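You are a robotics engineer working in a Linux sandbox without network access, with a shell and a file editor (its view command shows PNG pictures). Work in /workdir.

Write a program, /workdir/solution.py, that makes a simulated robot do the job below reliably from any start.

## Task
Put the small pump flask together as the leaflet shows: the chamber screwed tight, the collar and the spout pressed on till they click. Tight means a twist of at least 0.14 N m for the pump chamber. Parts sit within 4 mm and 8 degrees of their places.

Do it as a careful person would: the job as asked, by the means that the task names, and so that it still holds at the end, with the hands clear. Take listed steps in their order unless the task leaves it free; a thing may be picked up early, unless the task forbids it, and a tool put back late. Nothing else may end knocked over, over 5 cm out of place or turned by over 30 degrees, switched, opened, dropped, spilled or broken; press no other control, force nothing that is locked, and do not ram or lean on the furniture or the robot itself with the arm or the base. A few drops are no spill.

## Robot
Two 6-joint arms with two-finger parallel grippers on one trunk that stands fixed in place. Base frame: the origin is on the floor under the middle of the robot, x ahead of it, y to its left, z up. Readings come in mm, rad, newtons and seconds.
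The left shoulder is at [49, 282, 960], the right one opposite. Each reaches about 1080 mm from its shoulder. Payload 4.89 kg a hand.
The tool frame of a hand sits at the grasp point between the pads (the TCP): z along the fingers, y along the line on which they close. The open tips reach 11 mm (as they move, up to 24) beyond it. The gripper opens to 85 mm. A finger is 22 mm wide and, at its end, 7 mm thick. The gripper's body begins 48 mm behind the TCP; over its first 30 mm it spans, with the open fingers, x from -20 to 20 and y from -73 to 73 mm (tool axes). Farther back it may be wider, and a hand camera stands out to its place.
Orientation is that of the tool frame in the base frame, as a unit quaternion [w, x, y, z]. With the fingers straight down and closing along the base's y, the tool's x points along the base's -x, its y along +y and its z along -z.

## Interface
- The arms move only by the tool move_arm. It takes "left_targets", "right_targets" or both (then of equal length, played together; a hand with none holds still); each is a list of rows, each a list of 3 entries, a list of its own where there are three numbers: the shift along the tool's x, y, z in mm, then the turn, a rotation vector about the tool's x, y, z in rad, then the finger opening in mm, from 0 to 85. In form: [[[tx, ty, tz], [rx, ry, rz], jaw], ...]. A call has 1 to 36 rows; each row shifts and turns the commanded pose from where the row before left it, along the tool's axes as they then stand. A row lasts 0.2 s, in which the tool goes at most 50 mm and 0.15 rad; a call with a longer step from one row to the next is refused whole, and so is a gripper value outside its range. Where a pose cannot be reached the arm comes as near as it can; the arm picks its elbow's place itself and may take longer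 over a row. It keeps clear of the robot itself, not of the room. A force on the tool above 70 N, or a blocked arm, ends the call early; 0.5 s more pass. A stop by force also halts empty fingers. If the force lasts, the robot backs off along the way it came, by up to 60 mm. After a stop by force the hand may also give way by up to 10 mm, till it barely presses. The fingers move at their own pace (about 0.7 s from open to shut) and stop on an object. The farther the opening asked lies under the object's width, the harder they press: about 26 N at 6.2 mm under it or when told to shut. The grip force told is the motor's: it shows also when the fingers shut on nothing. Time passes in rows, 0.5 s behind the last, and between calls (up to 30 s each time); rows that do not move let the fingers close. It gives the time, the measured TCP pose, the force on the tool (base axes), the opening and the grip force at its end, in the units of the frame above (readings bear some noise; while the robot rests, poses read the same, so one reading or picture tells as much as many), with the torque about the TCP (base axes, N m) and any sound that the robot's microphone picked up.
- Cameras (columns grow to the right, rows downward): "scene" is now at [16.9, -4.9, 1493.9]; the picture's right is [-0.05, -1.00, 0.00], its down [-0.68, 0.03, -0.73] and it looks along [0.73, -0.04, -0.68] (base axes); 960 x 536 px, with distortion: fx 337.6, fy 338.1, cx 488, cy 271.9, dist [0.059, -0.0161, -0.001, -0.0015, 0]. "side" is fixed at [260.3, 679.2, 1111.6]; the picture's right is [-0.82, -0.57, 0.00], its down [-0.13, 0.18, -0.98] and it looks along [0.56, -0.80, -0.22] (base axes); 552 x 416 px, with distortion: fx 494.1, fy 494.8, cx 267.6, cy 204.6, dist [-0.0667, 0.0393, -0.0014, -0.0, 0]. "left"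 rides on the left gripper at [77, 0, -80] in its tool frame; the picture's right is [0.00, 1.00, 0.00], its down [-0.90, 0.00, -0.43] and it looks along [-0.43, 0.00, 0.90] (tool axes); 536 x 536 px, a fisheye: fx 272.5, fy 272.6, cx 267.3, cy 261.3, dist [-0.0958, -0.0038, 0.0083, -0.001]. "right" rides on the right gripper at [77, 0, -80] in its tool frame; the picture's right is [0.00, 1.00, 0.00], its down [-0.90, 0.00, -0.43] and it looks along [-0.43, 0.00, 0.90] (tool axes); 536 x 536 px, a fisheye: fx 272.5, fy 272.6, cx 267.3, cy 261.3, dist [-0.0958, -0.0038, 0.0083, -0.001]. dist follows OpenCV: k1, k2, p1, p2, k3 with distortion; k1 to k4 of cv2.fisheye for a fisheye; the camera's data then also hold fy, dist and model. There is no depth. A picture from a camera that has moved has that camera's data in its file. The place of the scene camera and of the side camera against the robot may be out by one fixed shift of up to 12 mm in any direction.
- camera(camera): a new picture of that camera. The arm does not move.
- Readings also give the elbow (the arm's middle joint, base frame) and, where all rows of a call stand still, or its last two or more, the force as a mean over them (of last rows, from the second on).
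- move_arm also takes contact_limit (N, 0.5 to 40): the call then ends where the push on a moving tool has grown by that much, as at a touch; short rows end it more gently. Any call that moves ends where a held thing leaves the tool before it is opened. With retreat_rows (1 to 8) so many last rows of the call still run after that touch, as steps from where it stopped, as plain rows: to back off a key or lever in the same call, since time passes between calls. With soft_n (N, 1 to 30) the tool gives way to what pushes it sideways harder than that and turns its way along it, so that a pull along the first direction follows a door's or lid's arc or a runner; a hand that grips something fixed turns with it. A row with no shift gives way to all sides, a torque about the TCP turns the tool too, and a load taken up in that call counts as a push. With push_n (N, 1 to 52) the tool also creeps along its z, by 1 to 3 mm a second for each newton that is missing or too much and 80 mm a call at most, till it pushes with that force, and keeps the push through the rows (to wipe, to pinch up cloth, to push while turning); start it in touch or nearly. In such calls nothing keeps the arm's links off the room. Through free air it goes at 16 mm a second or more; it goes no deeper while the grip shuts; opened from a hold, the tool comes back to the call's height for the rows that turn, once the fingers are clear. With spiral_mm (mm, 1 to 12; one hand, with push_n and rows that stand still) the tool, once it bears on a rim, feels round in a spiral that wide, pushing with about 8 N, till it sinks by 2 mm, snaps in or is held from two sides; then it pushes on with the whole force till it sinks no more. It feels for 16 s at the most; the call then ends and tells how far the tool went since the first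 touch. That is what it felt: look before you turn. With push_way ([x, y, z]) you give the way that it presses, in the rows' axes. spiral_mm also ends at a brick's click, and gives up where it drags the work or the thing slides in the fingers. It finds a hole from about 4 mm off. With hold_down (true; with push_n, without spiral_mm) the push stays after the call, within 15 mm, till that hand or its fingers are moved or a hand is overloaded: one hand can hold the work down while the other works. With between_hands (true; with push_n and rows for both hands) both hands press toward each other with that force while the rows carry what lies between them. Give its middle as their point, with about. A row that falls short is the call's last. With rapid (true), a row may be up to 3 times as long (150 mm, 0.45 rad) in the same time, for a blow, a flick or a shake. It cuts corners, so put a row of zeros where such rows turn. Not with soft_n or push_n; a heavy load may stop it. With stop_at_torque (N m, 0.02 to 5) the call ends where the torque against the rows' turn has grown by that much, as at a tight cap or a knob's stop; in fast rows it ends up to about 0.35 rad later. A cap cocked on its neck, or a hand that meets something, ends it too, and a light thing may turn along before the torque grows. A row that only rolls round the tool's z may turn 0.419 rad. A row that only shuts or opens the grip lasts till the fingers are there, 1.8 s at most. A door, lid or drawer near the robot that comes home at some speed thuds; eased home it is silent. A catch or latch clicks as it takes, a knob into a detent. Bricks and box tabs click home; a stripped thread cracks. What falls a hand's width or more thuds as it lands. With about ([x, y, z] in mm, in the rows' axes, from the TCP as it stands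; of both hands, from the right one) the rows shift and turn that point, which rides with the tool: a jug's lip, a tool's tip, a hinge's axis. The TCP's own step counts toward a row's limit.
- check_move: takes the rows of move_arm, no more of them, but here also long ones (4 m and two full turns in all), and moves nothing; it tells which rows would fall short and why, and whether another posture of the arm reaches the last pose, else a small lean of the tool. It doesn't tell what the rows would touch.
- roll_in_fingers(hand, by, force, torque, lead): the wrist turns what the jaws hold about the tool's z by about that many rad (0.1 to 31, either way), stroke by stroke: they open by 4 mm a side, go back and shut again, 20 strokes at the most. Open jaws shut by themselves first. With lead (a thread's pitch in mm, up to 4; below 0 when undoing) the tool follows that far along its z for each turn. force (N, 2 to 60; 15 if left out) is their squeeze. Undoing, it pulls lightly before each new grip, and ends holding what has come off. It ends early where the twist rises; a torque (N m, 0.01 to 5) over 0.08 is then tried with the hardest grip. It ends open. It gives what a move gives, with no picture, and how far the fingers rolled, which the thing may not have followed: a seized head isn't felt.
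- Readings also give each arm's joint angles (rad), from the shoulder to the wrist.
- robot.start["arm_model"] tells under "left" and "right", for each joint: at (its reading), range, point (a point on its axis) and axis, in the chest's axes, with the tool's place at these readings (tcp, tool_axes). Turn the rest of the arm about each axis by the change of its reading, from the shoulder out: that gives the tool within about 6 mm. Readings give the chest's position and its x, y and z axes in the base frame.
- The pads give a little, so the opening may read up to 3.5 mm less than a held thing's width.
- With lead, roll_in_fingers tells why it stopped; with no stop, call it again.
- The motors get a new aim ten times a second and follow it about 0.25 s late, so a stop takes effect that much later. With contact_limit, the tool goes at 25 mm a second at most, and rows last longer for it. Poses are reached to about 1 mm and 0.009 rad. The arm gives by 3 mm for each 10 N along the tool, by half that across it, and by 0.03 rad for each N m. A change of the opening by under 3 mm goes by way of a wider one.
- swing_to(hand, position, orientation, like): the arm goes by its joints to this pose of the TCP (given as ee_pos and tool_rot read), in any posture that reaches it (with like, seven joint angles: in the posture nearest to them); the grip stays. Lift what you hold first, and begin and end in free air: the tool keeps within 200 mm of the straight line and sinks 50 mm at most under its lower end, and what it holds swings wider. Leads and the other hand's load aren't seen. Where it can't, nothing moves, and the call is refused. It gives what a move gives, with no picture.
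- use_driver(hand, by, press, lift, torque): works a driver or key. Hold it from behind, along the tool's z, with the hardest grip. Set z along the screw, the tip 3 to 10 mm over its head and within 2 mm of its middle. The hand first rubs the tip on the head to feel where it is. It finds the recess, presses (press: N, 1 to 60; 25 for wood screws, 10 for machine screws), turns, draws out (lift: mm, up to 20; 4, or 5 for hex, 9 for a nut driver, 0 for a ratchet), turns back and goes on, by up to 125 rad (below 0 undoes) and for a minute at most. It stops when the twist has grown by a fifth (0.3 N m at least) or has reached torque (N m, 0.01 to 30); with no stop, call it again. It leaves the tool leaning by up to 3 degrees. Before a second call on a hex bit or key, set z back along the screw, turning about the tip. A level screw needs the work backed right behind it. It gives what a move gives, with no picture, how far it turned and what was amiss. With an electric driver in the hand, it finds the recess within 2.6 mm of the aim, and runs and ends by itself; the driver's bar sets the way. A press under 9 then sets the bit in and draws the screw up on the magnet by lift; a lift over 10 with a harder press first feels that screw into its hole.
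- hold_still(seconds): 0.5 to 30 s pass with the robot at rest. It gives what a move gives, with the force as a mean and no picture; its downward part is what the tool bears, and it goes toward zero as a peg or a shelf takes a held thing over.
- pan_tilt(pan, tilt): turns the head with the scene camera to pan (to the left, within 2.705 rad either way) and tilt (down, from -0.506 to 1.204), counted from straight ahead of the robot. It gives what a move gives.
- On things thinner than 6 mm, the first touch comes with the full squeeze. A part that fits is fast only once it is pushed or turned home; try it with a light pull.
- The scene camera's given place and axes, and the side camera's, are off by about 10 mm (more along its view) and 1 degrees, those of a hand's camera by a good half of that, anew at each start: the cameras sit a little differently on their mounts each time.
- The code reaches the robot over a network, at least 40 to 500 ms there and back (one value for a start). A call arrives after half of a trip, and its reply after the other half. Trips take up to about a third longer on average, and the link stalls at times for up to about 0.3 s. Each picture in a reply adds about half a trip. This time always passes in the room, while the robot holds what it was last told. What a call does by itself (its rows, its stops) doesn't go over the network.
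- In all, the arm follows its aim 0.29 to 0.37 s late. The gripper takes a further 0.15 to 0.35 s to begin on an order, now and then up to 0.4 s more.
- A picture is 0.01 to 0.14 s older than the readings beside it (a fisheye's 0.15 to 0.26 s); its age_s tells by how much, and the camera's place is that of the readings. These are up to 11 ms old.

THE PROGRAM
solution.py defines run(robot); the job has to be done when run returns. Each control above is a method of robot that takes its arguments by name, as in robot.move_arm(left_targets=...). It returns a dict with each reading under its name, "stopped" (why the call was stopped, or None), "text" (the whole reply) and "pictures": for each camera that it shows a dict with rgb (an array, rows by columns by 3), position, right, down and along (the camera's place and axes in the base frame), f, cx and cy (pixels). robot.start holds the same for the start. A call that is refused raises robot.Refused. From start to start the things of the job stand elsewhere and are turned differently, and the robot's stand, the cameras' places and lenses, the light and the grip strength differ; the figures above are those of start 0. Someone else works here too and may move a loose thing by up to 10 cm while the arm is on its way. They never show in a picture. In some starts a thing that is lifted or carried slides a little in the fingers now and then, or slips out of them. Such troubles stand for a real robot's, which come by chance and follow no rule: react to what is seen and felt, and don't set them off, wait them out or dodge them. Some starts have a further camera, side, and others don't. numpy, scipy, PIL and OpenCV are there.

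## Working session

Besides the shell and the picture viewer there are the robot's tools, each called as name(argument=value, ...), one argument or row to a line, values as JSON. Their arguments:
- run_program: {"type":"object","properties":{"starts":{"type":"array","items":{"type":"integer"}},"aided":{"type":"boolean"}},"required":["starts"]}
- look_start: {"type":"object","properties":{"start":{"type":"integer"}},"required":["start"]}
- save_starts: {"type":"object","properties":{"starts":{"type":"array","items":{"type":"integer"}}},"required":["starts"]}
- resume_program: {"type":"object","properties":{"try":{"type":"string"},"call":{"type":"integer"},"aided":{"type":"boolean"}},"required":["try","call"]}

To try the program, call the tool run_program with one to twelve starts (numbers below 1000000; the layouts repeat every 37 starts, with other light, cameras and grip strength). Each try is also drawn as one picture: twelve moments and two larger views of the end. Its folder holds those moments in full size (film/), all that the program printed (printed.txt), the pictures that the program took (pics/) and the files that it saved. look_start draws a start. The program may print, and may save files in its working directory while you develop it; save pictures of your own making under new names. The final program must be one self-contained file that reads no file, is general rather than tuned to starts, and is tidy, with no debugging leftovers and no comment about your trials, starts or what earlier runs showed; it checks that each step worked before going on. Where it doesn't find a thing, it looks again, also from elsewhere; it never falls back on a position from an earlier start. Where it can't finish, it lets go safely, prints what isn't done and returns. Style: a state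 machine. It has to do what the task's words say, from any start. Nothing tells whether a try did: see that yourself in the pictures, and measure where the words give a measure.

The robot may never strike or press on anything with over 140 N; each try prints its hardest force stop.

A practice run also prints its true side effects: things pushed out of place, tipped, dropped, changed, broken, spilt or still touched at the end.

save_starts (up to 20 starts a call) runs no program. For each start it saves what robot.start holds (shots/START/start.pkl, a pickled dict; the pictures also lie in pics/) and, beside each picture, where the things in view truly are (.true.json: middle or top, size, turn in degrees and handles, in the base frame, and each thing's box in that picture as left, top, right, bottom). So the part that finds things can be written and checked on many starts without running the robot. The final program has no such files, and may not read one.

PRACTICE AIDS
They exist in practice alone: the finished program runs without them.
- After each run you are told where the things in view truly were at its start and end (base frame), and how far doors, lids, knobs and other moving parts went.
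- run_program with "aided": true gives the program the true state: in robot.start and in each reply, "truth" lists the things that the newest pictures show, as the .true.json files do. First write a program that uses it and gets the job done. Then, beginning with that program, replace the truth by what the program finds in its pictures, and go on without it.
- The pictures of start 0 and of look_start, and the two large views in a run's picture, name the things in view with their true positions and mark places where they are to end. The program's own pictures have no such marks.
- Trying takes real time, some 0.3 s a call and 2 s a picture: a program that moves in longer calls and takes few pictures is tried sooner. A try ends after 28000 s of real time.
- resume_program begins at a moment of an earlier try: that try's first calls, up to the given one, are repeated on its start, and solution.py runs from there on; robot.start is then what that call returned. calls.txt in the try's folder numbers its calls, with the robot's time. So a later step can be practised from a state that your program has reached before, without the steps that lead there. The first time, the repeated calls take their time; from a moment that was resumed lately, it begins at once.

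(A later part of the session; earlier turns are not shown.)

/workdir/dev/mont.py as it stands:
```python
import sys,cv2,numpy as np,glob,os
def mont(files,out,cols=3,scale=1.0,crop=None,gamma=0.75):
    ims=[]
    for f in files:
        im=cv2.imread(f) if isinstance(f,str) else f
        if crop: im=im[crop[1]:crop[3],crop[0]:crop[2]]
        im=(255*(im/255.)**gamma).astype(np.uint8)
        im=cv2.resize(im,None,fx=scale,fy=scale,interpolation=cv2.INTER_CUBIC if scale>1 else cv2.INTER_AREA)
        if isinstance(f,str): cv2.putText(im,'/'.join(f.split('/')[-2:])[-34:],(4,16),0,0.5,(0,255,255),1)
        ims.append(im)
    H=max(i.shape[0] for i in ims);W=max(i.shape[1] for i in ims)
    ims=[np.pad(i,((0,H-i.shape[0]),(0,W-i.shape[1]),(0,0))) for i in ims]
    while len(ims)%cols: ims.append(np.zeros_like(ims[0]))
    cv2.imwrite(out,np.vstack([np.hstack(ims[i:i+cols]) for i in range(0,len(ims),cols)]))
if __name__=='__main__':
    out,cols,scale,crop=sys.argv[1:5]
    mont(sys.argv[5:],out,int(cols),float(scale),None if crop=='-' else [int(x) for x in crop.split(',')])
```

run_program(
  starts=[1,2,3,4,5,6,7,8],
  aided=true,
)

```text
start 1: the program ran to its end; ended at 534 s after 328 calls; force stops 0; side effects: none; picture: runs/013_start1/film.png
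truly, at the start (base frame, mm): small pump flask middle [873.0, -5.0, 817.0], turned -99.0 degrees; neck gasket middle [745.0, 95.0, 747.0], turned -123.0 degrees; short siphon middle [867.0, 223.0, 827.0], turned -84.0 degrees; air valve middle [693.0, 185.0, 756.0], turned -84.0 degrees; pump spring middle [712.0, -88.0, 757.0], turned -61.0 degrees; pump bellows middle [807.0, -150.0, 760.0], turned -89.0 degrees; red plunger middle [736.0, -224.0, 752.0], turned -88.0 degrees; pump chamber middle [832.0, 137.0, 764.0], turned -93.0 degrees; top collar middle [897.0, -198.0, 751.0], turned -54.0 degrees; flask spout middle [703.0, 9.0, 751.0], turned -151.0 degrees; wooden valve holder middle [693.0, 185.0, 748.0], turned -84.0 degrees
truly, at the end (base frame, mm): small pump flask middle [872.0, -3.0, 817.0], turned -113.0 degrees; neck gasket middle [757.0, -2.0, 747.0], turned -116.0 degrees; short siphon middle [880.0, 14.0, 839.0], turned -110.0 degrees; air valve middle [880.0, 13.0, 912.0], turned -91.0 degrees; pump spring middle [880.0, 13.0, 924.0], turned -61.0 degrees; pump bellows middle [880.0, 14.0, 926.0], turned -82.0 degrees; red plunger middle [880.0, 14.0, 954.0], turned -78.0 degrees; pump chamber middle [879.0, 14.0, 907.0], turned 142.0 degrees; top collar middle [879.0, 14.0, 943.0], turned -42.0 degrees; flask spout middle [820.0, 37.0, 891.0], turned -109.0 degrees; wooden valve holder middle [693.0, 185.0, 748.0], turned -84.0 degrees; new seal middle [780.0, 440.0, 744.0], turned 180.0 degrees; black thumb nut middle [745.0, 530.0, 747.0], turned 180.0 degrees; wooden siphon holder middle [867.0, 223.0, 770.0], turned -84.0 degrees; brass ring nut middle [920.0, 380.0, 746.0], turned 180.0 degrees
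[21] MOVED neck gasket [745.0, 95.0, 747.0] -123.0 -> [748.0, 73.0, 747.0] -122.0 0 busy None
[23] MOVED neck gasket [748.0, 73.0, 747.0] -122.0 -> [757.0, -2.0, 747.0] -116.0 0 busy None
[38] SLID gasket [-45.23 -82.44  47.21] -> [ 102.02 -148.64  163.87] tilt 0
BAD gasket [757.0, -2.0, 747.0] 0 [740.0, 754.0] [875.89  13.27   0.  ]
BAD siphon [875.0, 12.0, 839.0] 0 [766.0, 912.0] [875.89  13.27   0.  ]
strokes 8 twist 0.31 flask turned -13.0
BAD valve [880.0, 14.0, 912.0] 0 [903.0, 922.0] [879.93  13.15   0.  ]
pick contact spout [2.2  1.98 2.5 ]
end 534.4

start 2: the program ran to its end; ended at 527 s after 360 calls; force stops 0; side effects: none; picture: runs/013_start2/film.png
truly, at the start (base frame, mm): small pump flask middle [819.0, -9.0, 817.0], turned -79.0 degrees; neck gasket middle [707.0, 100.0, 747.0], turned -98.0 degrees; short siphon middle [840.0, 269.0, 827.0], turned -88.0 degrees; air valve middle [743.0, 235.0, 756.0], turned -87.0 degrees; pump spring middle [818.0, -229.0, 757.0], turned -72.0 degrees; pump bellows middle [836.0, -156.0, 760.0], turned -100.0 degrees; red plunger middle [729.0, -225.0, 752.0], turned -75.0 degrees; pump chamber middle [851.0, 166.0, 764.0], turned -124.0 degrees; top collar middle [948.0, -175.0, 751.0], turned -94.0 degrees; flask spout middle [707.0, 23.0, 751.0], turned -159.0 degrees; wooden valve holder middle [743.0, 235.0, 748.0], turned -87.0 degrees
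truly, at the end (base frame, mm): small pump flask middle [810.0, -5.0, 817.0], turned -114.0 degrees; neck gasket middle [817.0, 12.0, 891.0], turned -120.0 degrees; short siphon middle [818.0, 12.0, 843.0], turned -138.0 degrees; air valve middle [818.0, 13.0, 916.0], turned -101.0 degrees; pump spring middle [817.0, 13.0, 924.0], turned -48.0 degrees; pump bellows middle [817.0, 12.0, 926.0], turned -94.0 degrees; red plunger middle [817.0, 12.0, 954.0], turned -64.0 degrees; pump chamber middle [817.0, 12.0, 907.0], turned 38.0 degrees; top collar middle [817.0, 12.0, 943.0], turned -81.0 degrees; flask spout middle [759.0, 38.0, 891.0], turned -114.0 degrees; wooden valve holder middle [743.0, 235.0, 748.0], turned -87.0 degrees; new seal middle [780.0, 440.0, 744.0], turned 180.0 degrees; wooden siphon holder middle [840.0, 269.0, 770.0], turned -88.0 degrees; black thumb nut middle [745.0, 530.0, 747.0], turned 180.0 degrees; brass ring nut middle [920.0, 380.0, 746.0], turned 180.0 degrees
[112] SLID chamber [10.35 -0.03 46.48] -> [14.11  0.29 54.79] tilt 1
[221] MOVED small pump flask [819.0, -9.0, 817.0] -80.0 -> [818.0, -9.0, 823.0] -80.0 1 busy chamber
[221] MOVED neck gasket [816.0, 9.0, 891.0] -86.0 -> [816.0, 9.0, 897.0] -86.0 1 busy chamber
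[221] MOVED short siphon [816.0, 9.0, 843.0] -105.0 -> [816.0, 9.0, 849.0] -105.0 1 busy chamber
[223] MOVED small pump flask [818.0, -9.0, 823.0] -80.0 -> [818.0, -8.0, 817.0] -80.0 0 busy chamber
[223] MOVED neck gasket [816.0, 9.0, 897.0] -86.0 -> [815.0, 10.0, 891.0] -86.0 0 busy chamber
[223] MOVED short siphon [816.0, 9.0, 849.0] -105.0 -> [815.0, 10.0, 843.0] -105.0 0 busy chamber
strokes 8 twist 0.17 flask turned -35.0
[308] MOVED pump spring [818.0, -229.0, 757.0] -72.0 -> [891.0, -248.0, 757.0] -66.0 0 busy None
[360] STOP bellows stopped in row 5 (right hand): the held thing left the tool; the commanded pose is now the measured one [ 832.3 -157.6 1026.9] 0.0 None
lies [835.0, -157.0, 760.0] 0 -106.0 [740.0, 780.0]
end 527.5

start 3: the program ran to its end; ended at 590 s after 341 calls; force stops 0; side effects: none; picture: runs/013_start3/film.png
truly, at the start (base frame, mm): small pump flask middle [815.0, -12.0, 817.0], turned -97.0 degrees; neck gasket middle [764.0, 109.0, 747.0], turned -89.0 degrees; short siphon middle [875.0, 263.0, 827.0], turned -65.0 degrees; air valve middle [749.0, 207.0, 756.0], turned -106.0 degrees; pump spring middle [695.0, -94.0, 757.0], turned -60.0 degrees; pump bellows middle [854.0, -132.0, 760.0], turned -93.0 degrees; red plunger middle [700.0, -227.0, 752.0], turned -92.0 degrees; pump chamber middle [904.0, 154.0, 764.0], turned -76.0 degrees; top collar middle [875.0, -208.0, 751.0], turned -92.0 degrees; flask spout middle [698.0, 5.0, 751.0], turned -153.0 degrees; wooden valve holder middle [749.0, 207.0, 748.0], turned -106.0 degrees
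truly, at the end (base frame, mm): small pump flask middle [809.0, -1.0, 817.0], turned -120.0 degrees; neck gasket middle [817.0, 14.0, 891.0], turned -117.0 degrees; short siphon middle [818.0, 14.0, 843.0], turned -104.0 degrees; air valve middle [817.0, 14.0, 916.0], turned -116.0 degrees; pump spring middle [817.0, 14.0, 924.0], turned -55.0 degrees; pump bellows middle [854.0, -132.0, 760.0], turned -93.0 degrees; red plunger middle [824.0, 11.0, 953.0], turned -76.0 degrees; pump chamber middle [818.0, 15.0, 907.0], turned 67.0 degrees; top collar middle [823.0, 11.0, 952.0], turned -104.0 degrees; flask spout middle [763.0, 47.0, 891.0], turned -122.0 degrees; wooden valve holder middle [748.0, 207.0, 748.0], turned -106.0 degrees; new seal middle [780.0, 440.0, 744.0], turned 180.0 degrees; black thumb nut middle [745.0, 530.0, 747.0], turned 180.0 degrees; wooden siphon holder middle [875.0, 263.0, 770.0], turned -65.0 degrees; brass ring nut middle [920.0, 380.0, 746.0], turned 180.0 degrees
[101] MOVED pump chamber [904.0, 154.0, 764.0] -76.0 -> [836.0, 164.0, 764.0] -65.0 0 busy None
[242] MOVED small pump flask [818.0, -8.0, 818.0] -94.0 -> [817.0, -6.0, 824.0] -95.0 1 busy chamber
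[242] MOVED neck gasket [819.0, 12.0, 892.0] -91.0 -> [818.0, 14.0, 897.0] -92.0 1 busy chamber
[242] MOVED short siphon [819.0, 11.0, 844.0] -78.0 -> [818.0, 14.0, 849.0] -79.0 1 busy chamber
[245] MOVED small pump flask [817.0, -6.0, 824.0] -95.0 -> [815.0, -7.0, 817.0] -94.0 0 busy chamber
[245] MOVED neck gasket [818.0, 14.0, 897.0] -92.0 -> [816.0, 12.0, 891.0] -92.0 0 busy chamber
[245] MOVED short siphon [818.0, 14.0, 849.0] -79.0 -> [816.0, 12.0, 843.0] -78.0 0 busy chamber
strokes 8 twist 0.04 flask turned -23.0
pick contact bellows [-0.05 -1.22 26.99]
[400] SLID bellows [19.84 -0.43 73.42] -> [ 129.22 -143.64  254.49] tilt 0
BAD bellows [854.0, -132.0, 760.0] 0 [740.0, 780.0] [818.53  12.86   0.  ]
[504] MOVED red plunger [816.0, 13.0, 953.0] -79.0 -> [815.0, 13.0, 955.0] -80.0 9 busy collar
[522] MOVED red plunger [815.0, 13.0, 955.0] -80.0 -> [822.0, 9.0, 954.0] -77.0 15 busy collar
[529] MOVED red plunger [822.0, 10.0, 954.0] -78.0 -> [824.0, 10.0, 953.0] -77.0 0 busy collar
end 589.7

start 4: the program ran to its end; ended at 520 s after 341 calls; force stops 0; side effects: none; picture: runs/013_start4/film.png
truly, at the start (base frame, mm): small pump flask middle [869.0, -2.0, 817.0], turned -88.0 degrees; neck gasket middle [743.0, 55.0, 747.0], turned -75.0 degrees; short siphon middle [840.0, 227.0, 827.0], turned -82.0 degrees; air valve middle [728.0, 245.0, 756.0], turned -100.0 degrees; pump spring middle [743.0, -126.0, 757.0], turned -60.0 degrees; pump bellows middle [811.0, -139.0, 760.0], turned -81.0 degrees; red plunger middle [705.0, -206.0, 752.0], turned -125.0 degrees; pump chamber middle [871.0, 129.0, 764.0], turned -112.0 degrees; top collar middle [920.0, -200.0, 751.0], turned -108.0 degrees; flask spout middle [695.0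, -25.0, 751.0], turned -172.0 degrees; wooden valve holder middle [728.0, 245.0, 748.0], turned -100.0 degrees
truly, at the end (base frame, mm): small pump flask middle [870.0, -2.0, 817.0], turned -95.0 degrees; neck gasket middle [871.0, 16.0, 891.0], turned -79.0 degrees; short siphon middle [871.0, 16.0, 843.0], turned -101.0 degrees; air valve middle [871.0, 16.0, 916.0], turned -111.0 degrees; pump spring middle [870.0, 16.0, 924.0], turned -45.0 degrees; pump bellows middle [871.0, 16.0, 926.0], turned -73.0 degrees; red plunger middle [871.0, 16.0, 954.0], turned -116.0 degrees; pump chamber middle [871.0, 17.0, 907.0], turned 70.0 degrees; top collar middle [871.0, 17.0, 943.0], turned -103.0 degrees; flask spout middle [808.0, 23.0, 891.0], turned -98.0 degrees; wooden valve holder middle [728.0, 245.0, 748.0], turned -100.0 degrees; new seal middle [780.0, 440.0, 744.0], turned 180.0 degrees; black thumb nut middle [745.0, 530.0, 747.0], turned 180.0 degrees; wooden siphon holder middle [840.0, 227.0, 770.0], turned -82.0 degrees; brass ring nut middle [920.0, 380.0, 746.0], turned 180.0 degrees
strokes 8 twist 0.29 flask turned -6.0
[417] STOP collar stopped in row 6 (right hand): the held thing left the tool; the commanded pose is now the measured one [ 916.2 -200.  1029. ] 0.0 thud
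lies [936.0, -195.0, 751.0] 0 -117.0 [740.0, 762.0]
end 519.6

start 5: the program ran to its end; ended at 565 s after 329 calls; force stops 0; side effects: none; picture: runs/013_start5/film.png
truly, at the start (base frame, mm): small pump flask middle [813.0, -14.0, 817.0], turned -92.0 degrees; neck gasket middle [706.0, 122.0, 747.0], turned -76.0 degrees; short siphon middle [868.0, 229.0, 827.0], turned -122.0 degrees; air valve middle [708.0, 228.0, 756.0], turned -120.0 degrees; pump spring middle [710.0, -126.0, 757.0], turned -99.0 degrees; pump bellows middle [811.0, -168.0, 760.0], turned -59.0 degrees; red plunger middle [702.0, -211.0, 752.0], turned -79.0 degrees; pump chamber middle [866.0, 120.0, 764.0], turned -100.0 degrees; top collar middle [916.0, -196.0, 751.0], turned -81.0 degrees; flask spout middle [692.0, 34.0, 751.0], turned -174.0 degrees; wooden valve holder middle [708.0, 228.0, 748.0], turned -120.0 degrees
truly, at the end (base frame, mm): small pump flask middle [808.0, -15.0, 817.0], turned -107.0 degrees; neck gasket middle [813.0, 3.0, 891.0], turned -88.0 degrees; short siphon middle [813.0, 3.0, 843.0], turned -149.0 degrees; air valve middle [813.0, 4.0, 916.0], turned -133.0 degrees; pump spring middle [813.0, 4.0, 924.0], turned -94.0 degrees; pump bellows middle [813.0, 3.0, 926.0], turned -48.0 degrees; red plunger middle [814.0, 3.0, 954.0], turned -68.0 degrees; pump chamber middle [813.0, 3.0, 907.0], turned 89.0 degrees; top collar middle [813.0, 3.0, 943.0], turned -67.0 degrees; flask spout middle [752.0, 21.0, 891.0], turned -107.0 degrees; wooden valve holder middle [708.0, 228.0, 748.0], turned -120.0 degrees; new seal middle [780.0, 440.0, 744.0], turned 180.0 degrees; black thumb nut middle [745.0, 530.0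, 747.0], turned 180.0 degrees; wooden siphon holder middle [869.0, 230.0, 770.0], turned -122.0 degrees; brass ring nut middle [920.0, 380.0, 746.0], turned 180.0 degrees
pick contact siphon [ 4.98 -1.48  0.63]
strokes 8 twist 0.32 flask turned -11.0
end 565.1

start 6: the program ran to its end; ended at 608 s after 343 calls; force stops 1, the hardest at 70 N; side effects: none; picture: runs/013_start6/film.png
truly, at the start (base frame, mm): small pump flask middle [868.0, 3.0, 817.0], turned -85.0 degrees; neck gasket middle [744.0, 107.0, 747.0], turned -66.0 degrees; short siphon middle [878.0, 261.0, 827.0], turned -105.0 degrees; air valve middle [782.0, 201.0, 756.0], turned -111.0 degrees; pump spring middle [695.0, -157.0, 757.0], turned -80.0 degrees; pump bellows middle [809.0, -141.0, 760.0], turned -83.0 degrees; red plunger middle [736.0, -242.0, 752.0], turned -106.0 degrees; pump chamber middle [873.0, 163.0, 764.0], turned -110.0 degrees; top collar middle [907.0, -133.0, 751.0], turned -86.0 degrees; flask spout middle [717.0, -44.0, 751.0], turned -141.0 degrees; wooden valve holder middle [782.0, 201.0, 748.0], turned -111.0 degrees; new seal middle [780.0, 440.0, 744.0], turned 180.0 degrees; wooden siphon holder middle [878.0, 261.0, 770.0], turned -105.0 degrees; black thumb nut middle [745.0, 530.0, 747.0], turned 180.0 degrees; brass ring nut middle [920.0, 380.0, 746.0], turned 180.0 degrees
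truly, at the end (base frame, mm): small pump flask middle [858.0, 4.0, 817.0], turned -115.0 degrees; neck gasket middle [866.0, 20.0, 891.0], turned -95.0 degrees; short siphon middle [866.0, 20.0, 843.0], turned -149.0 degrees; air valve middle [867.0, 20.0, 916.0], turned -124.0 degrees; pump spring middle [865.0, 21.0, 924.0], turned -75.0 degrees; pump bellows middle [866.0, 21.0, 926.0], turned -77.0 degrees; red plunger middle [866.0, 21.0, 954.0], turned -95.0 degrees; pump chamber middle [866.0, 20.0, 907.0], turned 77.0 degrees; top collar middle [907.0, -133.0, 751.0], turned -86.0 degrees; flask spout middle [808.0, 46.0, 891.0], turned -112.0 degrees; new seal middle [780.0, 440.0, 744.0], turned 180.0 degrees; wooden valve holder middle [782.0, 201.0, 748.0], turned -111.0 degrees; black thumb nut middle [745.0, 530.0, 747.0], turned 180.0 degrees; wooden siphon holder middle [878.0, 261.0, 770.0], turned -105.0 degrees; brass ring nut middle [920.0, 380.0, 746.0], turned 180.0 degrees
strokes 8 twist 0.05 flask turned -27.0
pick contact collar [ 0.62 -1.33 30.71]
[507] SLID collar [15.03  0.37 55.5 ] -> [ 128.68 -154.46  260.54] tilt 0
BAD collar [907.0, -133.0, 751.0] 0 [740.0, 762.0] [865.52  19.9    0.  ]
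end 607.6

start 7: the program ran to its end; ended at 626 s after 352 calls; force stops 0; side effects: none; picture: runs/013_start7/film.png
truly, at the start (base frame, mm): small pump flask middle [899.0, -6.0, 817.0], turned -101.0 degrees; neck gasket middle [718.0, 8.0, 747.0], turned -108.0 degrees; short siphon middle [895.0, 232.0, 827.0], turned -102.0 degrees; air valve middle [712.0, 250.0, 756.0], turned -102.0 degrees; pump spring middle [729.0, -109.0, 757.0], turned -97.0 degrees; pump bellows middle [847.0, -149.0, 760.0], turned -73.0 degrees; red plunger middle [769.0, -209.0, 752.0], turned -71.0 degrees; pump chamber middle [899.0, 130.0, 764.0], turned -84.0 degrees; top collar middle [938.0, -197.0, 751.0], turned -85.0 degrees; flask spout middle [782.0, -12.0, 751.0], turned -168.0 degrees; wooden valve holder middle [712.0, 250.0, 748.0], turned -102.0 degrees
truly, at the end (base frame, mm): small pump flask middle [894.0, 7.0, 817.0], turned -142.0 degrees; neck gasket middle [909.0, 19.0, 891.0], turned -148.0 degrees; short siphon middle [909.0, 19.0, 843.0], turned -157.0 degrees; air valve middle [909.0, 19.0, 916.0], turned -113.0 degrees; pump spring middle [908.0, 18.0, 924.0], turned -94.0 degrees; pump bellows middle [909.0, 19.0, 926.0], turned -65.0 degrees; red plunger middle [908.0, 18.0, 954.0], turned -60.0 degrees; pump chamber middle [909.0, 18.0, 907.0], turned 20.0 degrees; top collar middle [909.0, 18.0, 943.0], turned -72.0 degrees; flask spout middle [870.0, 69.0, 891.0], turned -146.0 degrees; wooden valve holder middle [713.0, 250.0, 748.0], turned -102.0 degrees; new seal middle [780.0, 440.0, 744.0], turned 180.0 degrees; black thumb nut middle [745.0, 530.0, 747.0], turned 180.0 degrees; wooden siphon holder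 middle [894.0, 231.0, 770.0], turned -102.0 degrees; brass ring nut middle [920.0, 380.0, 746.0], turned 180.0 degrees
pick contact siphon [-2.5  -1.11  0.53]
[126] MOVED pump chamber [899.0, 130.0, 764.0] -84.0 -> [831.0, 161.0, 764.0] -83.0 0 busy None
[218] MOVED neck gasket [900.0, 15.0, 891.0] -110.0 -> [901.0, 19.0, 891.0] -113.0 1 busy chamber
[231] MOVED neck gasket [901.0, 17.0, 892.0] -113.0 -> [905.0, 19.0, 891.0] -118.0 0 busy chamber
[231] MOVED short siphon [901.0, 18.0, 844.0] -122.0 -> [905.0, 19.0, 843.0] -127.0 0 busy chamber
[292] MOVED neck gasket [906.0, 17.0, 894.0] -117.0 -> [904.0, 19.0, 891.0] -117.0 0 busy chamber
[307] MOVED small pump flask [898.0, 1.0, 817.0] -111.0 -> [898.0, 2.0, 823.0] -111.0 0 busy chamber
[307] MOVED neck gasket [904.0, 18.0, 891.0] -117.0 -> [905.0, 19.0, 897.0] -117.0 0 busy chamber
[307] MOVED short siphon [904.0, 19.0, 843.0] -127.0 -> [905.0, 19.0, 849.0] -127.0 0 busy chamber
[310] MOVED small pump flask [898.0, 2.0, 823.0] -111.0 -> [896.0, 3.0, 817.0] -111.0 0 busy chamber
[310] MOVED neck gasket [905.0, 19.0, 897.0] -117.0 -> [903.0, 21.0, 891.0] -117.0 0 busy chamber
[310] MOVED short siphon [905.0, 19.0, 849.0] -127.0 -> [902.0, 21.0, 843.0] -127.0 0 busy chamber
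strokes 9 twist 0.15 flask turned -43.0
[601] SLID spout [ 0.83  0.14 34.14] -> [ 2.44 -0.14 35.69] tilt 2
end 625.8

start 8: the program ran to its end; ended at 522 s after 325 calls; force stops 0; side effects: none; picture: runs/013_start8/film.png
truly, at the start (base frame, mm): small pump flask middle [860.0, -2.0, 817.0], turned -80.0 degrees; neck gasket middle [707.0, 95.0, 747.0], turned -101.0 degrees; short siphon middle [886.0, 278.0, 827.0], turned -108.0 degrees; air valve middle [736.0, 220.0, 756.0], turned -76.0 degrees; pump spring middle [746.0, -53.0, 757.0], turned -90.0 degrees; pump bellows middle [826.0, -153.0, 760.0], turned -80.0 degrees; red plunger middle [736.0, -214.0, 752.0], turned -119.0 degrees; pump chamber middle [862.0, 141.0, 764.0], turned -116.0 degrees; top collar middle [923.0, -173.0, 751.0], turned -104.0 degrees; flask spout middle [694.0, -65.0, 751.0], turned 172.0 degrees; wooden valve holder middle [736.0, 220.0, 748.0], turned -76.0 degrees; new seal middle [780.0, 440.0, 744.0], turned 180.0 degrees; wooden siphon holder middle [886.0, 278.0, 770.0], turned -108.0 degrees; black thumb nut middle [745.0, 530.0, 747.0], turned 180.0 degrees
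truly, at the end (base frame, mm): small pump flask middle [858.0, -65.0, 817.0], turned -91.0 degrees; neck gasket middle [859.0, -47.0, 891.0], turned -120.0 degrees; short siphon middle [859.0, -46.0, 843.0], turned -142.0 degrees; air valve middle [859.0, -46.0, 916.0], turned -89.0 degrees; pump spring middle [858.0, -48.0, 924.0], turned -93.0 degrees; pump bellows middle [858.0, -46.0, 926.0], turned -75.0 degrees; red plunger middle [859.0, -46.0, 954.0], turned -111.0 degrees; pump chamber middle [859.0, -46.0, 907.0], turned 39.0 degrees; top collar middle [859.0, -46.0, 943.0], turned -155.0 degrees; flask spout middle [795.0, -46.0, 891.0], turned -90.0 degrees; wooden valve holder middle [736.0, 220.0, 748.0], turned -76.0 degrees; new seal middle [780.0, 440.0, 744.0], turned 180.0 degrees; black thumb nut middle [745.0, 530.0, 747.0], turned 180.0 degrees; wooden siphon holder middle [887.0, 279.0, 770.0], turned -108.0 degrees; brass ring nut middle [920.0, 380.0, 746.0], turned 180.0 degrees
[12] MOVED small pump flask [860.0, -2.0, 817.0] -80.0 -> [861.0, -68.0, 817.0] -78.0 0 busy None
pick contact siphon [ 2.67 -1.06  0.53]
[254] MOVED small pump flask [861.0, -69.0, 817.0] -81.0 -> [861.0, -69.0, 823.0] -81.0 1 busy chamber
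[254] MOVED neck gasket [859.0, -51.0, 891.0] -110.0 -> [860.0, -52.0, 897.0] -110.0 1 busy chamber
[254] MOVED short siphon [859.0, -51.0, 843.0] -132.0 -> [859.0, -51.0, 849.0] -132.0 1 busy chamber
[256] MOVED small pump flask [861.0, -69.0, 823.0] -81.0 -> [859.0, -69.0, 817.0] -81.0 0 busy chamber
[256] MOVED neck gasket [860.0, -52.0, 897.0] -110.0 -> [856.0, -51.0, 891.0] -110.0 0 busy chamber
[256] MOVED short siphon [859.0, -51.0, 849.0] -132.0 -> [856.0, -51.0, 843.0] -132.0 0 busy chamber
[269] MOVED neck gasket [856.0, -52.0, 891.0] -110.0 -> [858.0, -48.0, 891.0] -115.0 0 busy chamber
[269] MOVED short siphon [856.0, -52.0, 843.0] -132.0 -> [858.0, -48.0, 843.0] -137.0 0 busy chamber
strokes 8 twist 0.37 flask turned -13.0
end 522.2
```

```bash
cd /workdir; sed -n '/^\[2[01][0-9]/,/strokes/p' runs/013_start2/log.txt | cut -c1-190 | tail -52; echo; grep -B7 -A6 "STOP" runs/013_start2/log.txt runs/013_start4/log.txt -h | cut -c1-200
```

```text
[200.1] left grip 0 -> [810.9, 6.0, 942.3] F [-0.16, 1.29, 0.31] T [0.07, 0.01, 0.0] w 57.0 g 19.9  
[201.0] left go [809.56   5.85 937.32] -> [810.6, 6.7, 942.4] F [-1.5, 3.1, 6.6] T [0.03, 0.05, 0.0] w 57.0 g 19.9  
[204.3] left turn -100 -> [814.5, 14.3, 941.3] F [-0.9, 0.4, 7.0] T [0.02, -0.15, 0.04] w 57.0 g 20.0  
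[205.2] left go [814.22  14.38 940.49] -> [814.6, 14.3, 941.3] F [-0.6, -0.2, 1.3] T [-0.06, -0.24, 0.06] w 57.0 g 19.8  
[206.9] left grip 66 -> [814.5, 14.6, 940.3] F [-0.08, -0.05, 0.6] T [-0.02, 0.02, -0.01] w 66.6 g 0.0  
[210.2] left turn 100 -> [810.9, 5.2, 940.6] F [0.1, -0.8, 0.4] T [0.02, -0.05, 0.03] w 66.6 g 0.1  
[212.6] left grip 0 -> [810.6, 6.2, 941.7] F [-0.82, 1.72, 2.02] T [-0.02, -0.05, 0.0] w 58.0 g 19.5  
[214.1] left go [809.56   5.85 924.49] -> [810.8, 7.0, 933.0] F [-2.1, 4.3, 14.3] T [0.18, 0.02, 0.01] w 58.0 g 19.5  
[219.2] left turn -100 -> [814.8, 14.2, 932.4] F [-4.4, 1.2, 11.8] T [0.02, -0.08, 0.01] w 58.0 g 19.9  
NOTE [221] MOVED small pump flask [819.0, -9.0, 817.0] -80.0 -> [818.0, -9.0, 823.0] -80.0 1 busy chamber
NOTE [221] MOVED neck gasket [816.0, 9.0, 891.0] -86.0 -> [816.0, 9.0, 897.0] -86.0 1 busy chamber
NOTE [221] MOVED short siphon [816.0, 9.0, 843.0] -105.0 -> [816.0, 9.0, 849.0] -105.0 1 busy chamber
[220.7] left go [814.22  14.38 939.66] -> [815.1, 14.2, 938.2] F [-0.8, 0.2, -6.1] T [0.07, 0.04, -0.02] w 58.0 g 19.7  
NOTE [223] MOVED small pump flask [818.0, -9.0, 823.0] -80.0 -> [818.0, -8.0, 817.0] -80.0 0 busy chamber
NOTE [223] MOVED neck gasket [816.0, 9.0, 897.0] -86.0 -> [815.0, 10.0, 891.0] -86.0 0 busy chamber
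NOTE [223] MOVED short siphon [816.0, 9.0, 849.0] -105.0 -> [815.0, 10.0, 843.0] -105.0 0 busy chamber
[223.0] left grip 66 -> [815.3, 14.0, 937.9] F [-0.03, 0.21, -1.45] T [0.0, -0.02, -0.03] w 66.0 g 0.0  
[226.3] left turn 100 -> [810.8, 6.1, 942.0] F [-0.4, 0.1, 0.6] T [-0.01, 0.0, 0.01] w 66.0 g 0.1  
[228.7] left grip 0 -> [810.6, 6.9, 942.3] F [-0.39, 1.52, 1.76] T [-0.06, -0.02, -0.03] w 57.7 g 19.7  
[230.2] left go [809.56   5.85 923.66] -> [810.8, 7.8, 936.3] F [-3.6, 5.3, 18.8] T [0.19, 0.03, 0.04] w 56.8 g 19.4  
[235.8] left turn -100 -> [814.2, 15.1, 934.4] F [0.3, -0.3, 1.4] T [0.03, 0.04, -0.04] w 56.8 g 18.7 stopped in row 22 (left hand): the torque grew by the amount asked; the com 
[236.7] left turn -4 -> [815.9, 15.2, 934.4] F [0.6, 0.9, 0.9] T [-0.03, -0.03, 0.13] w 56.8 g 18.6  
   twist 0.07892105018827127 [1.6, 0.43, 0.32]
[238.7] left turn -4 -> [815.3, 15.3, 934.4] F [-1.8, 0.6, 0.3] T [0.1, 0.09, -0.01] w 56.8 g 19.1  
   twist 0.037295332189149114 [-2.42, 0.56, 0.15]
[240.7] left turn -4 -> [817.5, 15.7, 934.4] F [1.2, 0.5, 0.5] T [-0.04, -0.14, 0.1] w 56.8 g 19.5  
   twist 0.004869309008701339 [2.25, 0.67, 0.04]
[242.7] left turn -4 -> [815.8, 13.9, 934.8] F [0.0, -3.5, 2.1] T [-0.11, 0.12, 0.1] w 56.8 g 18.8  
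   twist 0.03925919997803211 [-0.05, -3.13, 2.63]
[244.7] left turn -4 -> [815.7, 15.9, 934.2] F [-2.1, 1.8, 1.9] T [0.01, 0.1, 0.05] w 56.8 g 19.1  
   twist 0.02082777804623074 [-2.61, 1.59, 2.61]
[246.6] left turn -4 -> [817.8, 15.2, 934.6] F [1.1, 0.4, -0.7] T [-0.04, -0.05, 0.09] w 56.8 g 18.9  
   twist 0.018155070382335214 [1.62, -0.11, 0.04]
[248.6] left turn -4 -> [818.1, 15.5, 934.5] F [0.5, -0.4, 2.8] T [0.0, 0.03, 0.23] w 56.8 g 18.8  
   twist 0.20378854813786007 [-0.38, 0.38, 3.07]
[250.6] left turn -4 -> [818.9, 15.7, 934.4] F [-0.2, -0.2, -0.4] T [-0.02, 0.01, 0.22] w 56.8 g 18.2  
   twist 0.16769103626928525 [0.47, 0.36, -0.28]
[253.4] left grip 68 -> [818.9, 15.7, 934.4] F [0.2, -0.02, -0.02] T [-0.02, -0.02, 0.04] w 68.2 g 0.0  
[254.7] left go [818.07  14.72 994.4 ] -> [818.2, 15.0, 994.3] F [-0.3, -0.8, -1.0] T [0.0, 0.0, -0.01] w 68.2 g 0.0  
   TRUE chamber [818.0, 12.0, 907.0] yaw 38.0 tilt 0 [883.0, 932.0] {}
   TRUE flask [810.0, -5.0, 817.0] yaw -114.0 tilt 0 [740.0, 894.0] {}
NOTE strokes 8 twist 0.17 flask turned -35.0

[350.1] right go [ 830.52 -157.87  817.91] -> [831.2, -158.3, 817.6] F [0.1, 0.7, 0.7] T [0.02, -0.03, 0.0] w 65.2 g 0.0  
[352.4] right go [ 830.52 -157.87  787.91] -> [831.3, -157.4, 786.5] F [0.0, -0.3, 0.3] T [0.0, 0.0, 0.0] w 65.2 g 0.3  
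[354.9] right grip 0 -> [831.3, -157.4, 786.7] F [0.02, 0.17, 0.07] T [0.04, 0.0, 0.04] w 48.6 g 19.7  
   TRUE bellows [836.0, -156.0, 760.0] yaw -100.0 tilt 0 [740.0, 780.0] {}
[356.8] right go [ 830.52 -157.87  802.91] -> [831.1, -157.6, 802.2] F [-1.0, 0.2, -0.1] T [-0.04, -0.01, 0.01] w 48.6 g 20.2  
[358.5] right go [ 830.52 -157.87  847.91] -> [830.8, -157.6, 847.2] F [-0.1, -0.1, -0.7] T [0.02, 0.0, -0.02] w 48.6 g 19.9  
[360.5] right go [ 830.52 -157.87 1028.  ] -> [832.3, -157.6, 1026.9] F [0.4, 0.2, 0.6] T [0.0, -0.04, -0.02] w 0.0 g 15.7 stopped in row 5 (right hand): the held thing left the tool; the commanded  
NOTE [360] STOP bellows stopped in row 5 (right hand): the held thing left the tool; the commanded pose is now the measured one [ 832.3 -157.6 1026.9] 0.0 None
clock: 363.1
left_ee_pos: [600.7, 331.2, 1058.7]
left_tool_rot: [0.088, -0.001, 0.996, -0.002]
left_ None
   TRUE bellows [835.0, -157.0, 760.0] yaw -106.0 tilt 0 [740.0, 780.0] {}
[364.8] right go [ 832.3 -157.6 1030. ] -> [832.0, -157.8, 1029.5] F [0.7, 0.3, 0.6] T [0.0, 0.04, 0.01] w 85.4 g 0.0  
--
[405.9] right go [ 914.96 -201.29  796.29] -> [915.4, -201.9, 795.8] F [-0.8, 0.9, -0.6] T [0.0, 0.01, 0.02] w 74.0 g 0.0  
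[408.2] right go [ 914.96 -201.29  766.29] -> [915.0, -201.0, 766.2] F [-1.2, 0.9, -0.2] T [-0.02, -0.03, 0.01] w 74.0 g 0.1  
[410.8] right grip 0 -> [915.0, -201.0, 766.2] F [-0.02, -0.11, 0.03] T [-0.03, 0.02, 0.0] w 56.9 g 31.0  
   TRUE collar [920.0, -200.0, 751.0] yaw -108.0 tilt 0 [740.0, 762.0] {}
[412.7] right go [ 914.96 -201.29  781.29] -> [915.2, -200.9, 780.5] F [-0.4, 0.1, -0.1] T [-0.01, 0.04, 0.01] w 56.9 g 32.0  
[414.4] right go [ 914.96 -201.29  826.29] -> [914.8, -200.7, 825.8] F [0.3, 0.1, -0.1] T [-0.01, -0.02, 0.01] w 56.9 g 31.1  
[417.3] right go [ 914.96 -201.29 1029.  ] -> [916.2, -200.0, 1029.0] F [0.0, -0.5, -0.3] T [0.02, 0.02, -0.02] w 0.0 g 25.2 stopped in row 6 (right hand): the held thing left the tool; the commanded 
NOTE [417] STOP collar stopped in row 6 (right hand): the held thing left the tool; the commanded pose is now the measured one [ 916.2 -200.  1029. ] 0.0 thud
clock: 419.9
left_ee_pos: [600.4, 332.0, 1058.6]
left_tool_rot: [0.09, 0.004, 0.996, -0.001]
left_ft None
   TRUE collar [936.0, -195.0, 751.0] yaw -117.0 tilt 0 [740.0, 762.0] {}
[421.7] right go [ 916.2 -200.  1030. ] -> [916.1, -199.7, 1029.6] F [-0.8, -0.4, 0.5] T [-0.01, 0.0, 0.0] w 85.2 g 0.1  
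```

```bash
cd /workdir; for s in 1 2 3 4 5 6 7 8; do echo "== $s: $(grep -c 'out of reach' runs/013_start$s/log.txt) reach; $(grep -h 'plan' runs/013_start$s/log.txt | awk '{printf "%s %s/%s ", substr($2,1,4),$4,$6}')"; grep -h "foot at" runs/013_start$s/log.txt | awk '{if ($4=="seat") printf "[%d]%+.1f ", $5, $3-$5; else printf "->%.1f ", $3}'; echo; grep -h "heard" runs/013_start$s/log.txt | sed "s/.*heard': //" | tr '\n' ' '; echo; done; grep -h spiral runs/013_start[2457]/log.txt | cut -c1-260; grep -h "out of reach" runs/013_start7/log.txt | cut -c1-150 | head -8;  grep -h "check" runs/013_start*/log.txt | cut -c1-150 | head
```

```text
== 1: 4 reach; gask 24.7/0 siph 103.9/0 cham 14.5/75 valv 48.2/0 spri 36.8/0 bell 40.9/0 plun 39.2/0 coll 36.6/0 spou 0.0/0 
[884]-7.5 [770]-3.7 [890]+2.3 [907]-4.1 [906]+0.3 [906]+1.6 [942]+0.4 [932]-0.1 [880]+8.7 ->880.3 
'snap'} 'snap'} 
== 2: 0 reach; gask 13.0/15 siph 111.4/0 cham 15.0/30 valv 32.3/0 spri 20.8/0 spri 38.1/0 bell 27.8/0 bell 28.5/0 plun 39.2/0 coll 36.6/0 spou 2.2/0 
[884]+2.9 [770]+7.9 ->770.0 [890]+0.0 [907]+0.2 [906]+0.3 [906]+0.9 [942]+0.2 [932]-0.1 [880]+0.1 
'snap'} 'snap'} 
== 3: 5 reach; gask 29.9/0 siph 117.9/0 cham 16.0/15 cham 11.6/15 valv 48.2/0 spri 38.8/0 bell 10.9/0 plun 39.2/0 coll 12.4/30 spou 10.3/0 
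[884]+2.0 [770]+0.2 [890]+0.4 [907]+0.2 [906]+0.3 [906]-20.9 [942]-0.5 [932]+13.8 ->941.0 [880]+8.4 ->880.1 
'snap'} 
== 4: 0 reach; gask 22.4/0 siph 113.6/0 cham 13.0/15 valv 48.2/0 spri 22.9/0 bell 51.2/0 plun 39.2/0 coll 36.6/0 coll 36.6/0 spou 38.6/0 
[884]+7.7 ->886.0 [770]+0.0 [890]+5.8 ->890.4 [907]-0.3 [906]+0.6 [906]+1.8 [942]+0.6 [932]-0.1 [880]+9.4 ->879.9 
'thud'} 'snap'} 'snap'} 
== 5: 0 reach; gask 16.7/0 siph 113.3/0 cham 15.9/30 valv 48.2/0 spri 32.6/0 bell 19.3/0 plun 39.2/0 coll 36.6/0 spou 14.1/0 
[884]+8.1 ->887.7 [770]+8.4 ->769.9 [890]+0.5 [907]-0.1 [906]+0.1 [906]+2.9 [942]+0.2 [932]+16.2 ->931.8 [880]+0.2 
'snap'} 'snap'} 
== 6: 6 reach; gask 33.5/0 siph 107.5/0 cham 15.0/45 valv 39.6/0 spri 42.4/0 bell 37.9/0 plun 39.2/0 coll 13.5/0 spou 38.6/0 
[884]+7.9 ->885.7 [770]+7.1 ->770.1 [890]+6.2 ->890.3 [907]+0.3 [906]+0.3 [906]+0.5 [942]+0.3 [932]-87.9 [880]+0.1 
'snap', 'stops so far': '1, the hardest at 70 N'} 
== 7: 1 reach; gask 27.9/0 siph 110.3/0 cham 14.5/45 cham 17.3/30 valv 48.2/0 spri 52.8/0 bell 42.2/0 plun 39.2/0 coll 36.6/0 spou 5.5/0 
[884]+3.2 ->886.4 [770]+9.5 ->770.1 [890]+5.1 ->890.5 [907]+0.1 [906]+0.4 [906]+1.4 [942]+0.4 [932]-0.2 [880]-2.0 
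'snap'} 'snap'} 
== 8: 0 reach; gask 36.3/0 siph 129.4/0 cham 27.7/0 valv 48.2/0 spri 13.3/0 bell 17.9/0 plun 39.2/0 coll 16.8/60 spou 38.6/0 
[884]+7.4 ->886.2 [770]-0.0 [890]+4.8 ->890.7 [907]-0.2 [906]+0.2 [906]+1.2 [942]+0.5 [932]-0.2 [880]-0.1 
'snap'} 'snap'} 
[84.7] left spiral -> [810.8, 12.0, 928.4] F [-1.31, 0.25, 4.43] T [0.01, -0.02, 0.0] w 15.3 g 19.6 stopped in row 3 (left hand): it sank and bears again, or is held from two  {'the left tool went since the first touch': [0.4, -0.5, -7.5]}
[44.5] left spiral -> [862.7, 18.9, 915.4] F [-0.69, -1.32, 4.49] T [-0.05, 0.01, 0.0] w 47.7 g 31.7 stopped in row 3 (left hand): it sank and bears again, or is held from two  {'the left tool went since the first touch': [-0.2, -0.5, -5.8]}
[120.4] left spiral -> [863.2, 19.6, 937.9] F [0.59, -0.9, 4.5] T [0.03, 0.04, 0.04] w 57.2 g 31.6 stopped in row 3 (left hand): it sank and bears again, or is held from two  {'the left tool went since the first touch': [0.6, -0.1, -5.1]}
[502.9] left spiral -> [816.3, 20.9, 912.2] F [1.63, -0.23, 6.76] T [0.04, 0.02, -0.01] w 20.8 g 31.7 stopped in row 3 (left hand): it sank and bears again, or is held from two  {'the left tool went since the first touch': [1.4, -0.4, -8.7], 'heard': 'snap'}
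[66.6] left spiral -> [809.5, 7.7, 915.5] F [-1.73, 0.56, 6.72] T [-0.18, 0.18, -0.06] w 47.4 g 37.9  {'the left tool went since the first touch': [1.7, -0.1, 0.2]}
[114.9] left spiral -> [812.4, 6.7, 928.7] F [-1.0, -0.69, 4.67] T [-0.04, 0.02, -0.03] w 15.4 g 37.7 stopped in row 3 (left hand): it sank and bears again, or is held from two  {'the left tool went since the first touch': [0.3, -0.4, -7.8]}
[495.2] right spiral -> [810.7, 1.3, 960.0] F [-1.41, -0.43, 3.4] T [0.01, -0.01, -0.01] w 57.9 g 37.5 stopped in row 3 (right hand): it sank and bears again, or is held from two {'the right tool went since the first touch': [-1.4, -0.2, -0.8], 'heard': 'snap'
[64.7] left spiral -> [898.4, 15.3, 915.2] F [-1.94, -1.18, 6.79] T [0.07, 0.03, 0.06] w 46.9 g 26.3  {'the left tool went since the first touch': [0.4, 0.5, -0.5]}
[115.0] left spiral -> [894.3, 17.5, 928.6] F [1.29, -1.12, 5.02] T [0.01, -0.02, -0.01] w 16.2 g 26.8 stopped in row 3 (left hand): it sank and bears again, or is held from two  {'the left tool went since the first touch': [1.6, 0.9, -8.8]}
[179.3] left spiral -> [897.7, 16.1, 938.0] F [-1.19, -0.11, 6.46] T [-0.16, 0.06, -0.06] w 57.3 g 26.3  {'the left tool went since the first touch': [0.2, 0.7, 0.3]}
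[91.9] left go [ 894.94   15.56 1134.  ] -> [894.8, 35.3, 1131.3] F [0.4, -0.2, -0.5] T [0.0, 0.02, -0.01] w 16.2 g 26.7  {'left hand out of reach, ap
```

```bash
cd /workdir; python3 dev/mont.py v/s2.png 6 0.75 60,60,480,420 runs/013_start[1478]/*_{gasket_high,chamber_over,valve_over,bellows_high,collar_over,spout_high}.png
```

```text
(no output)
```

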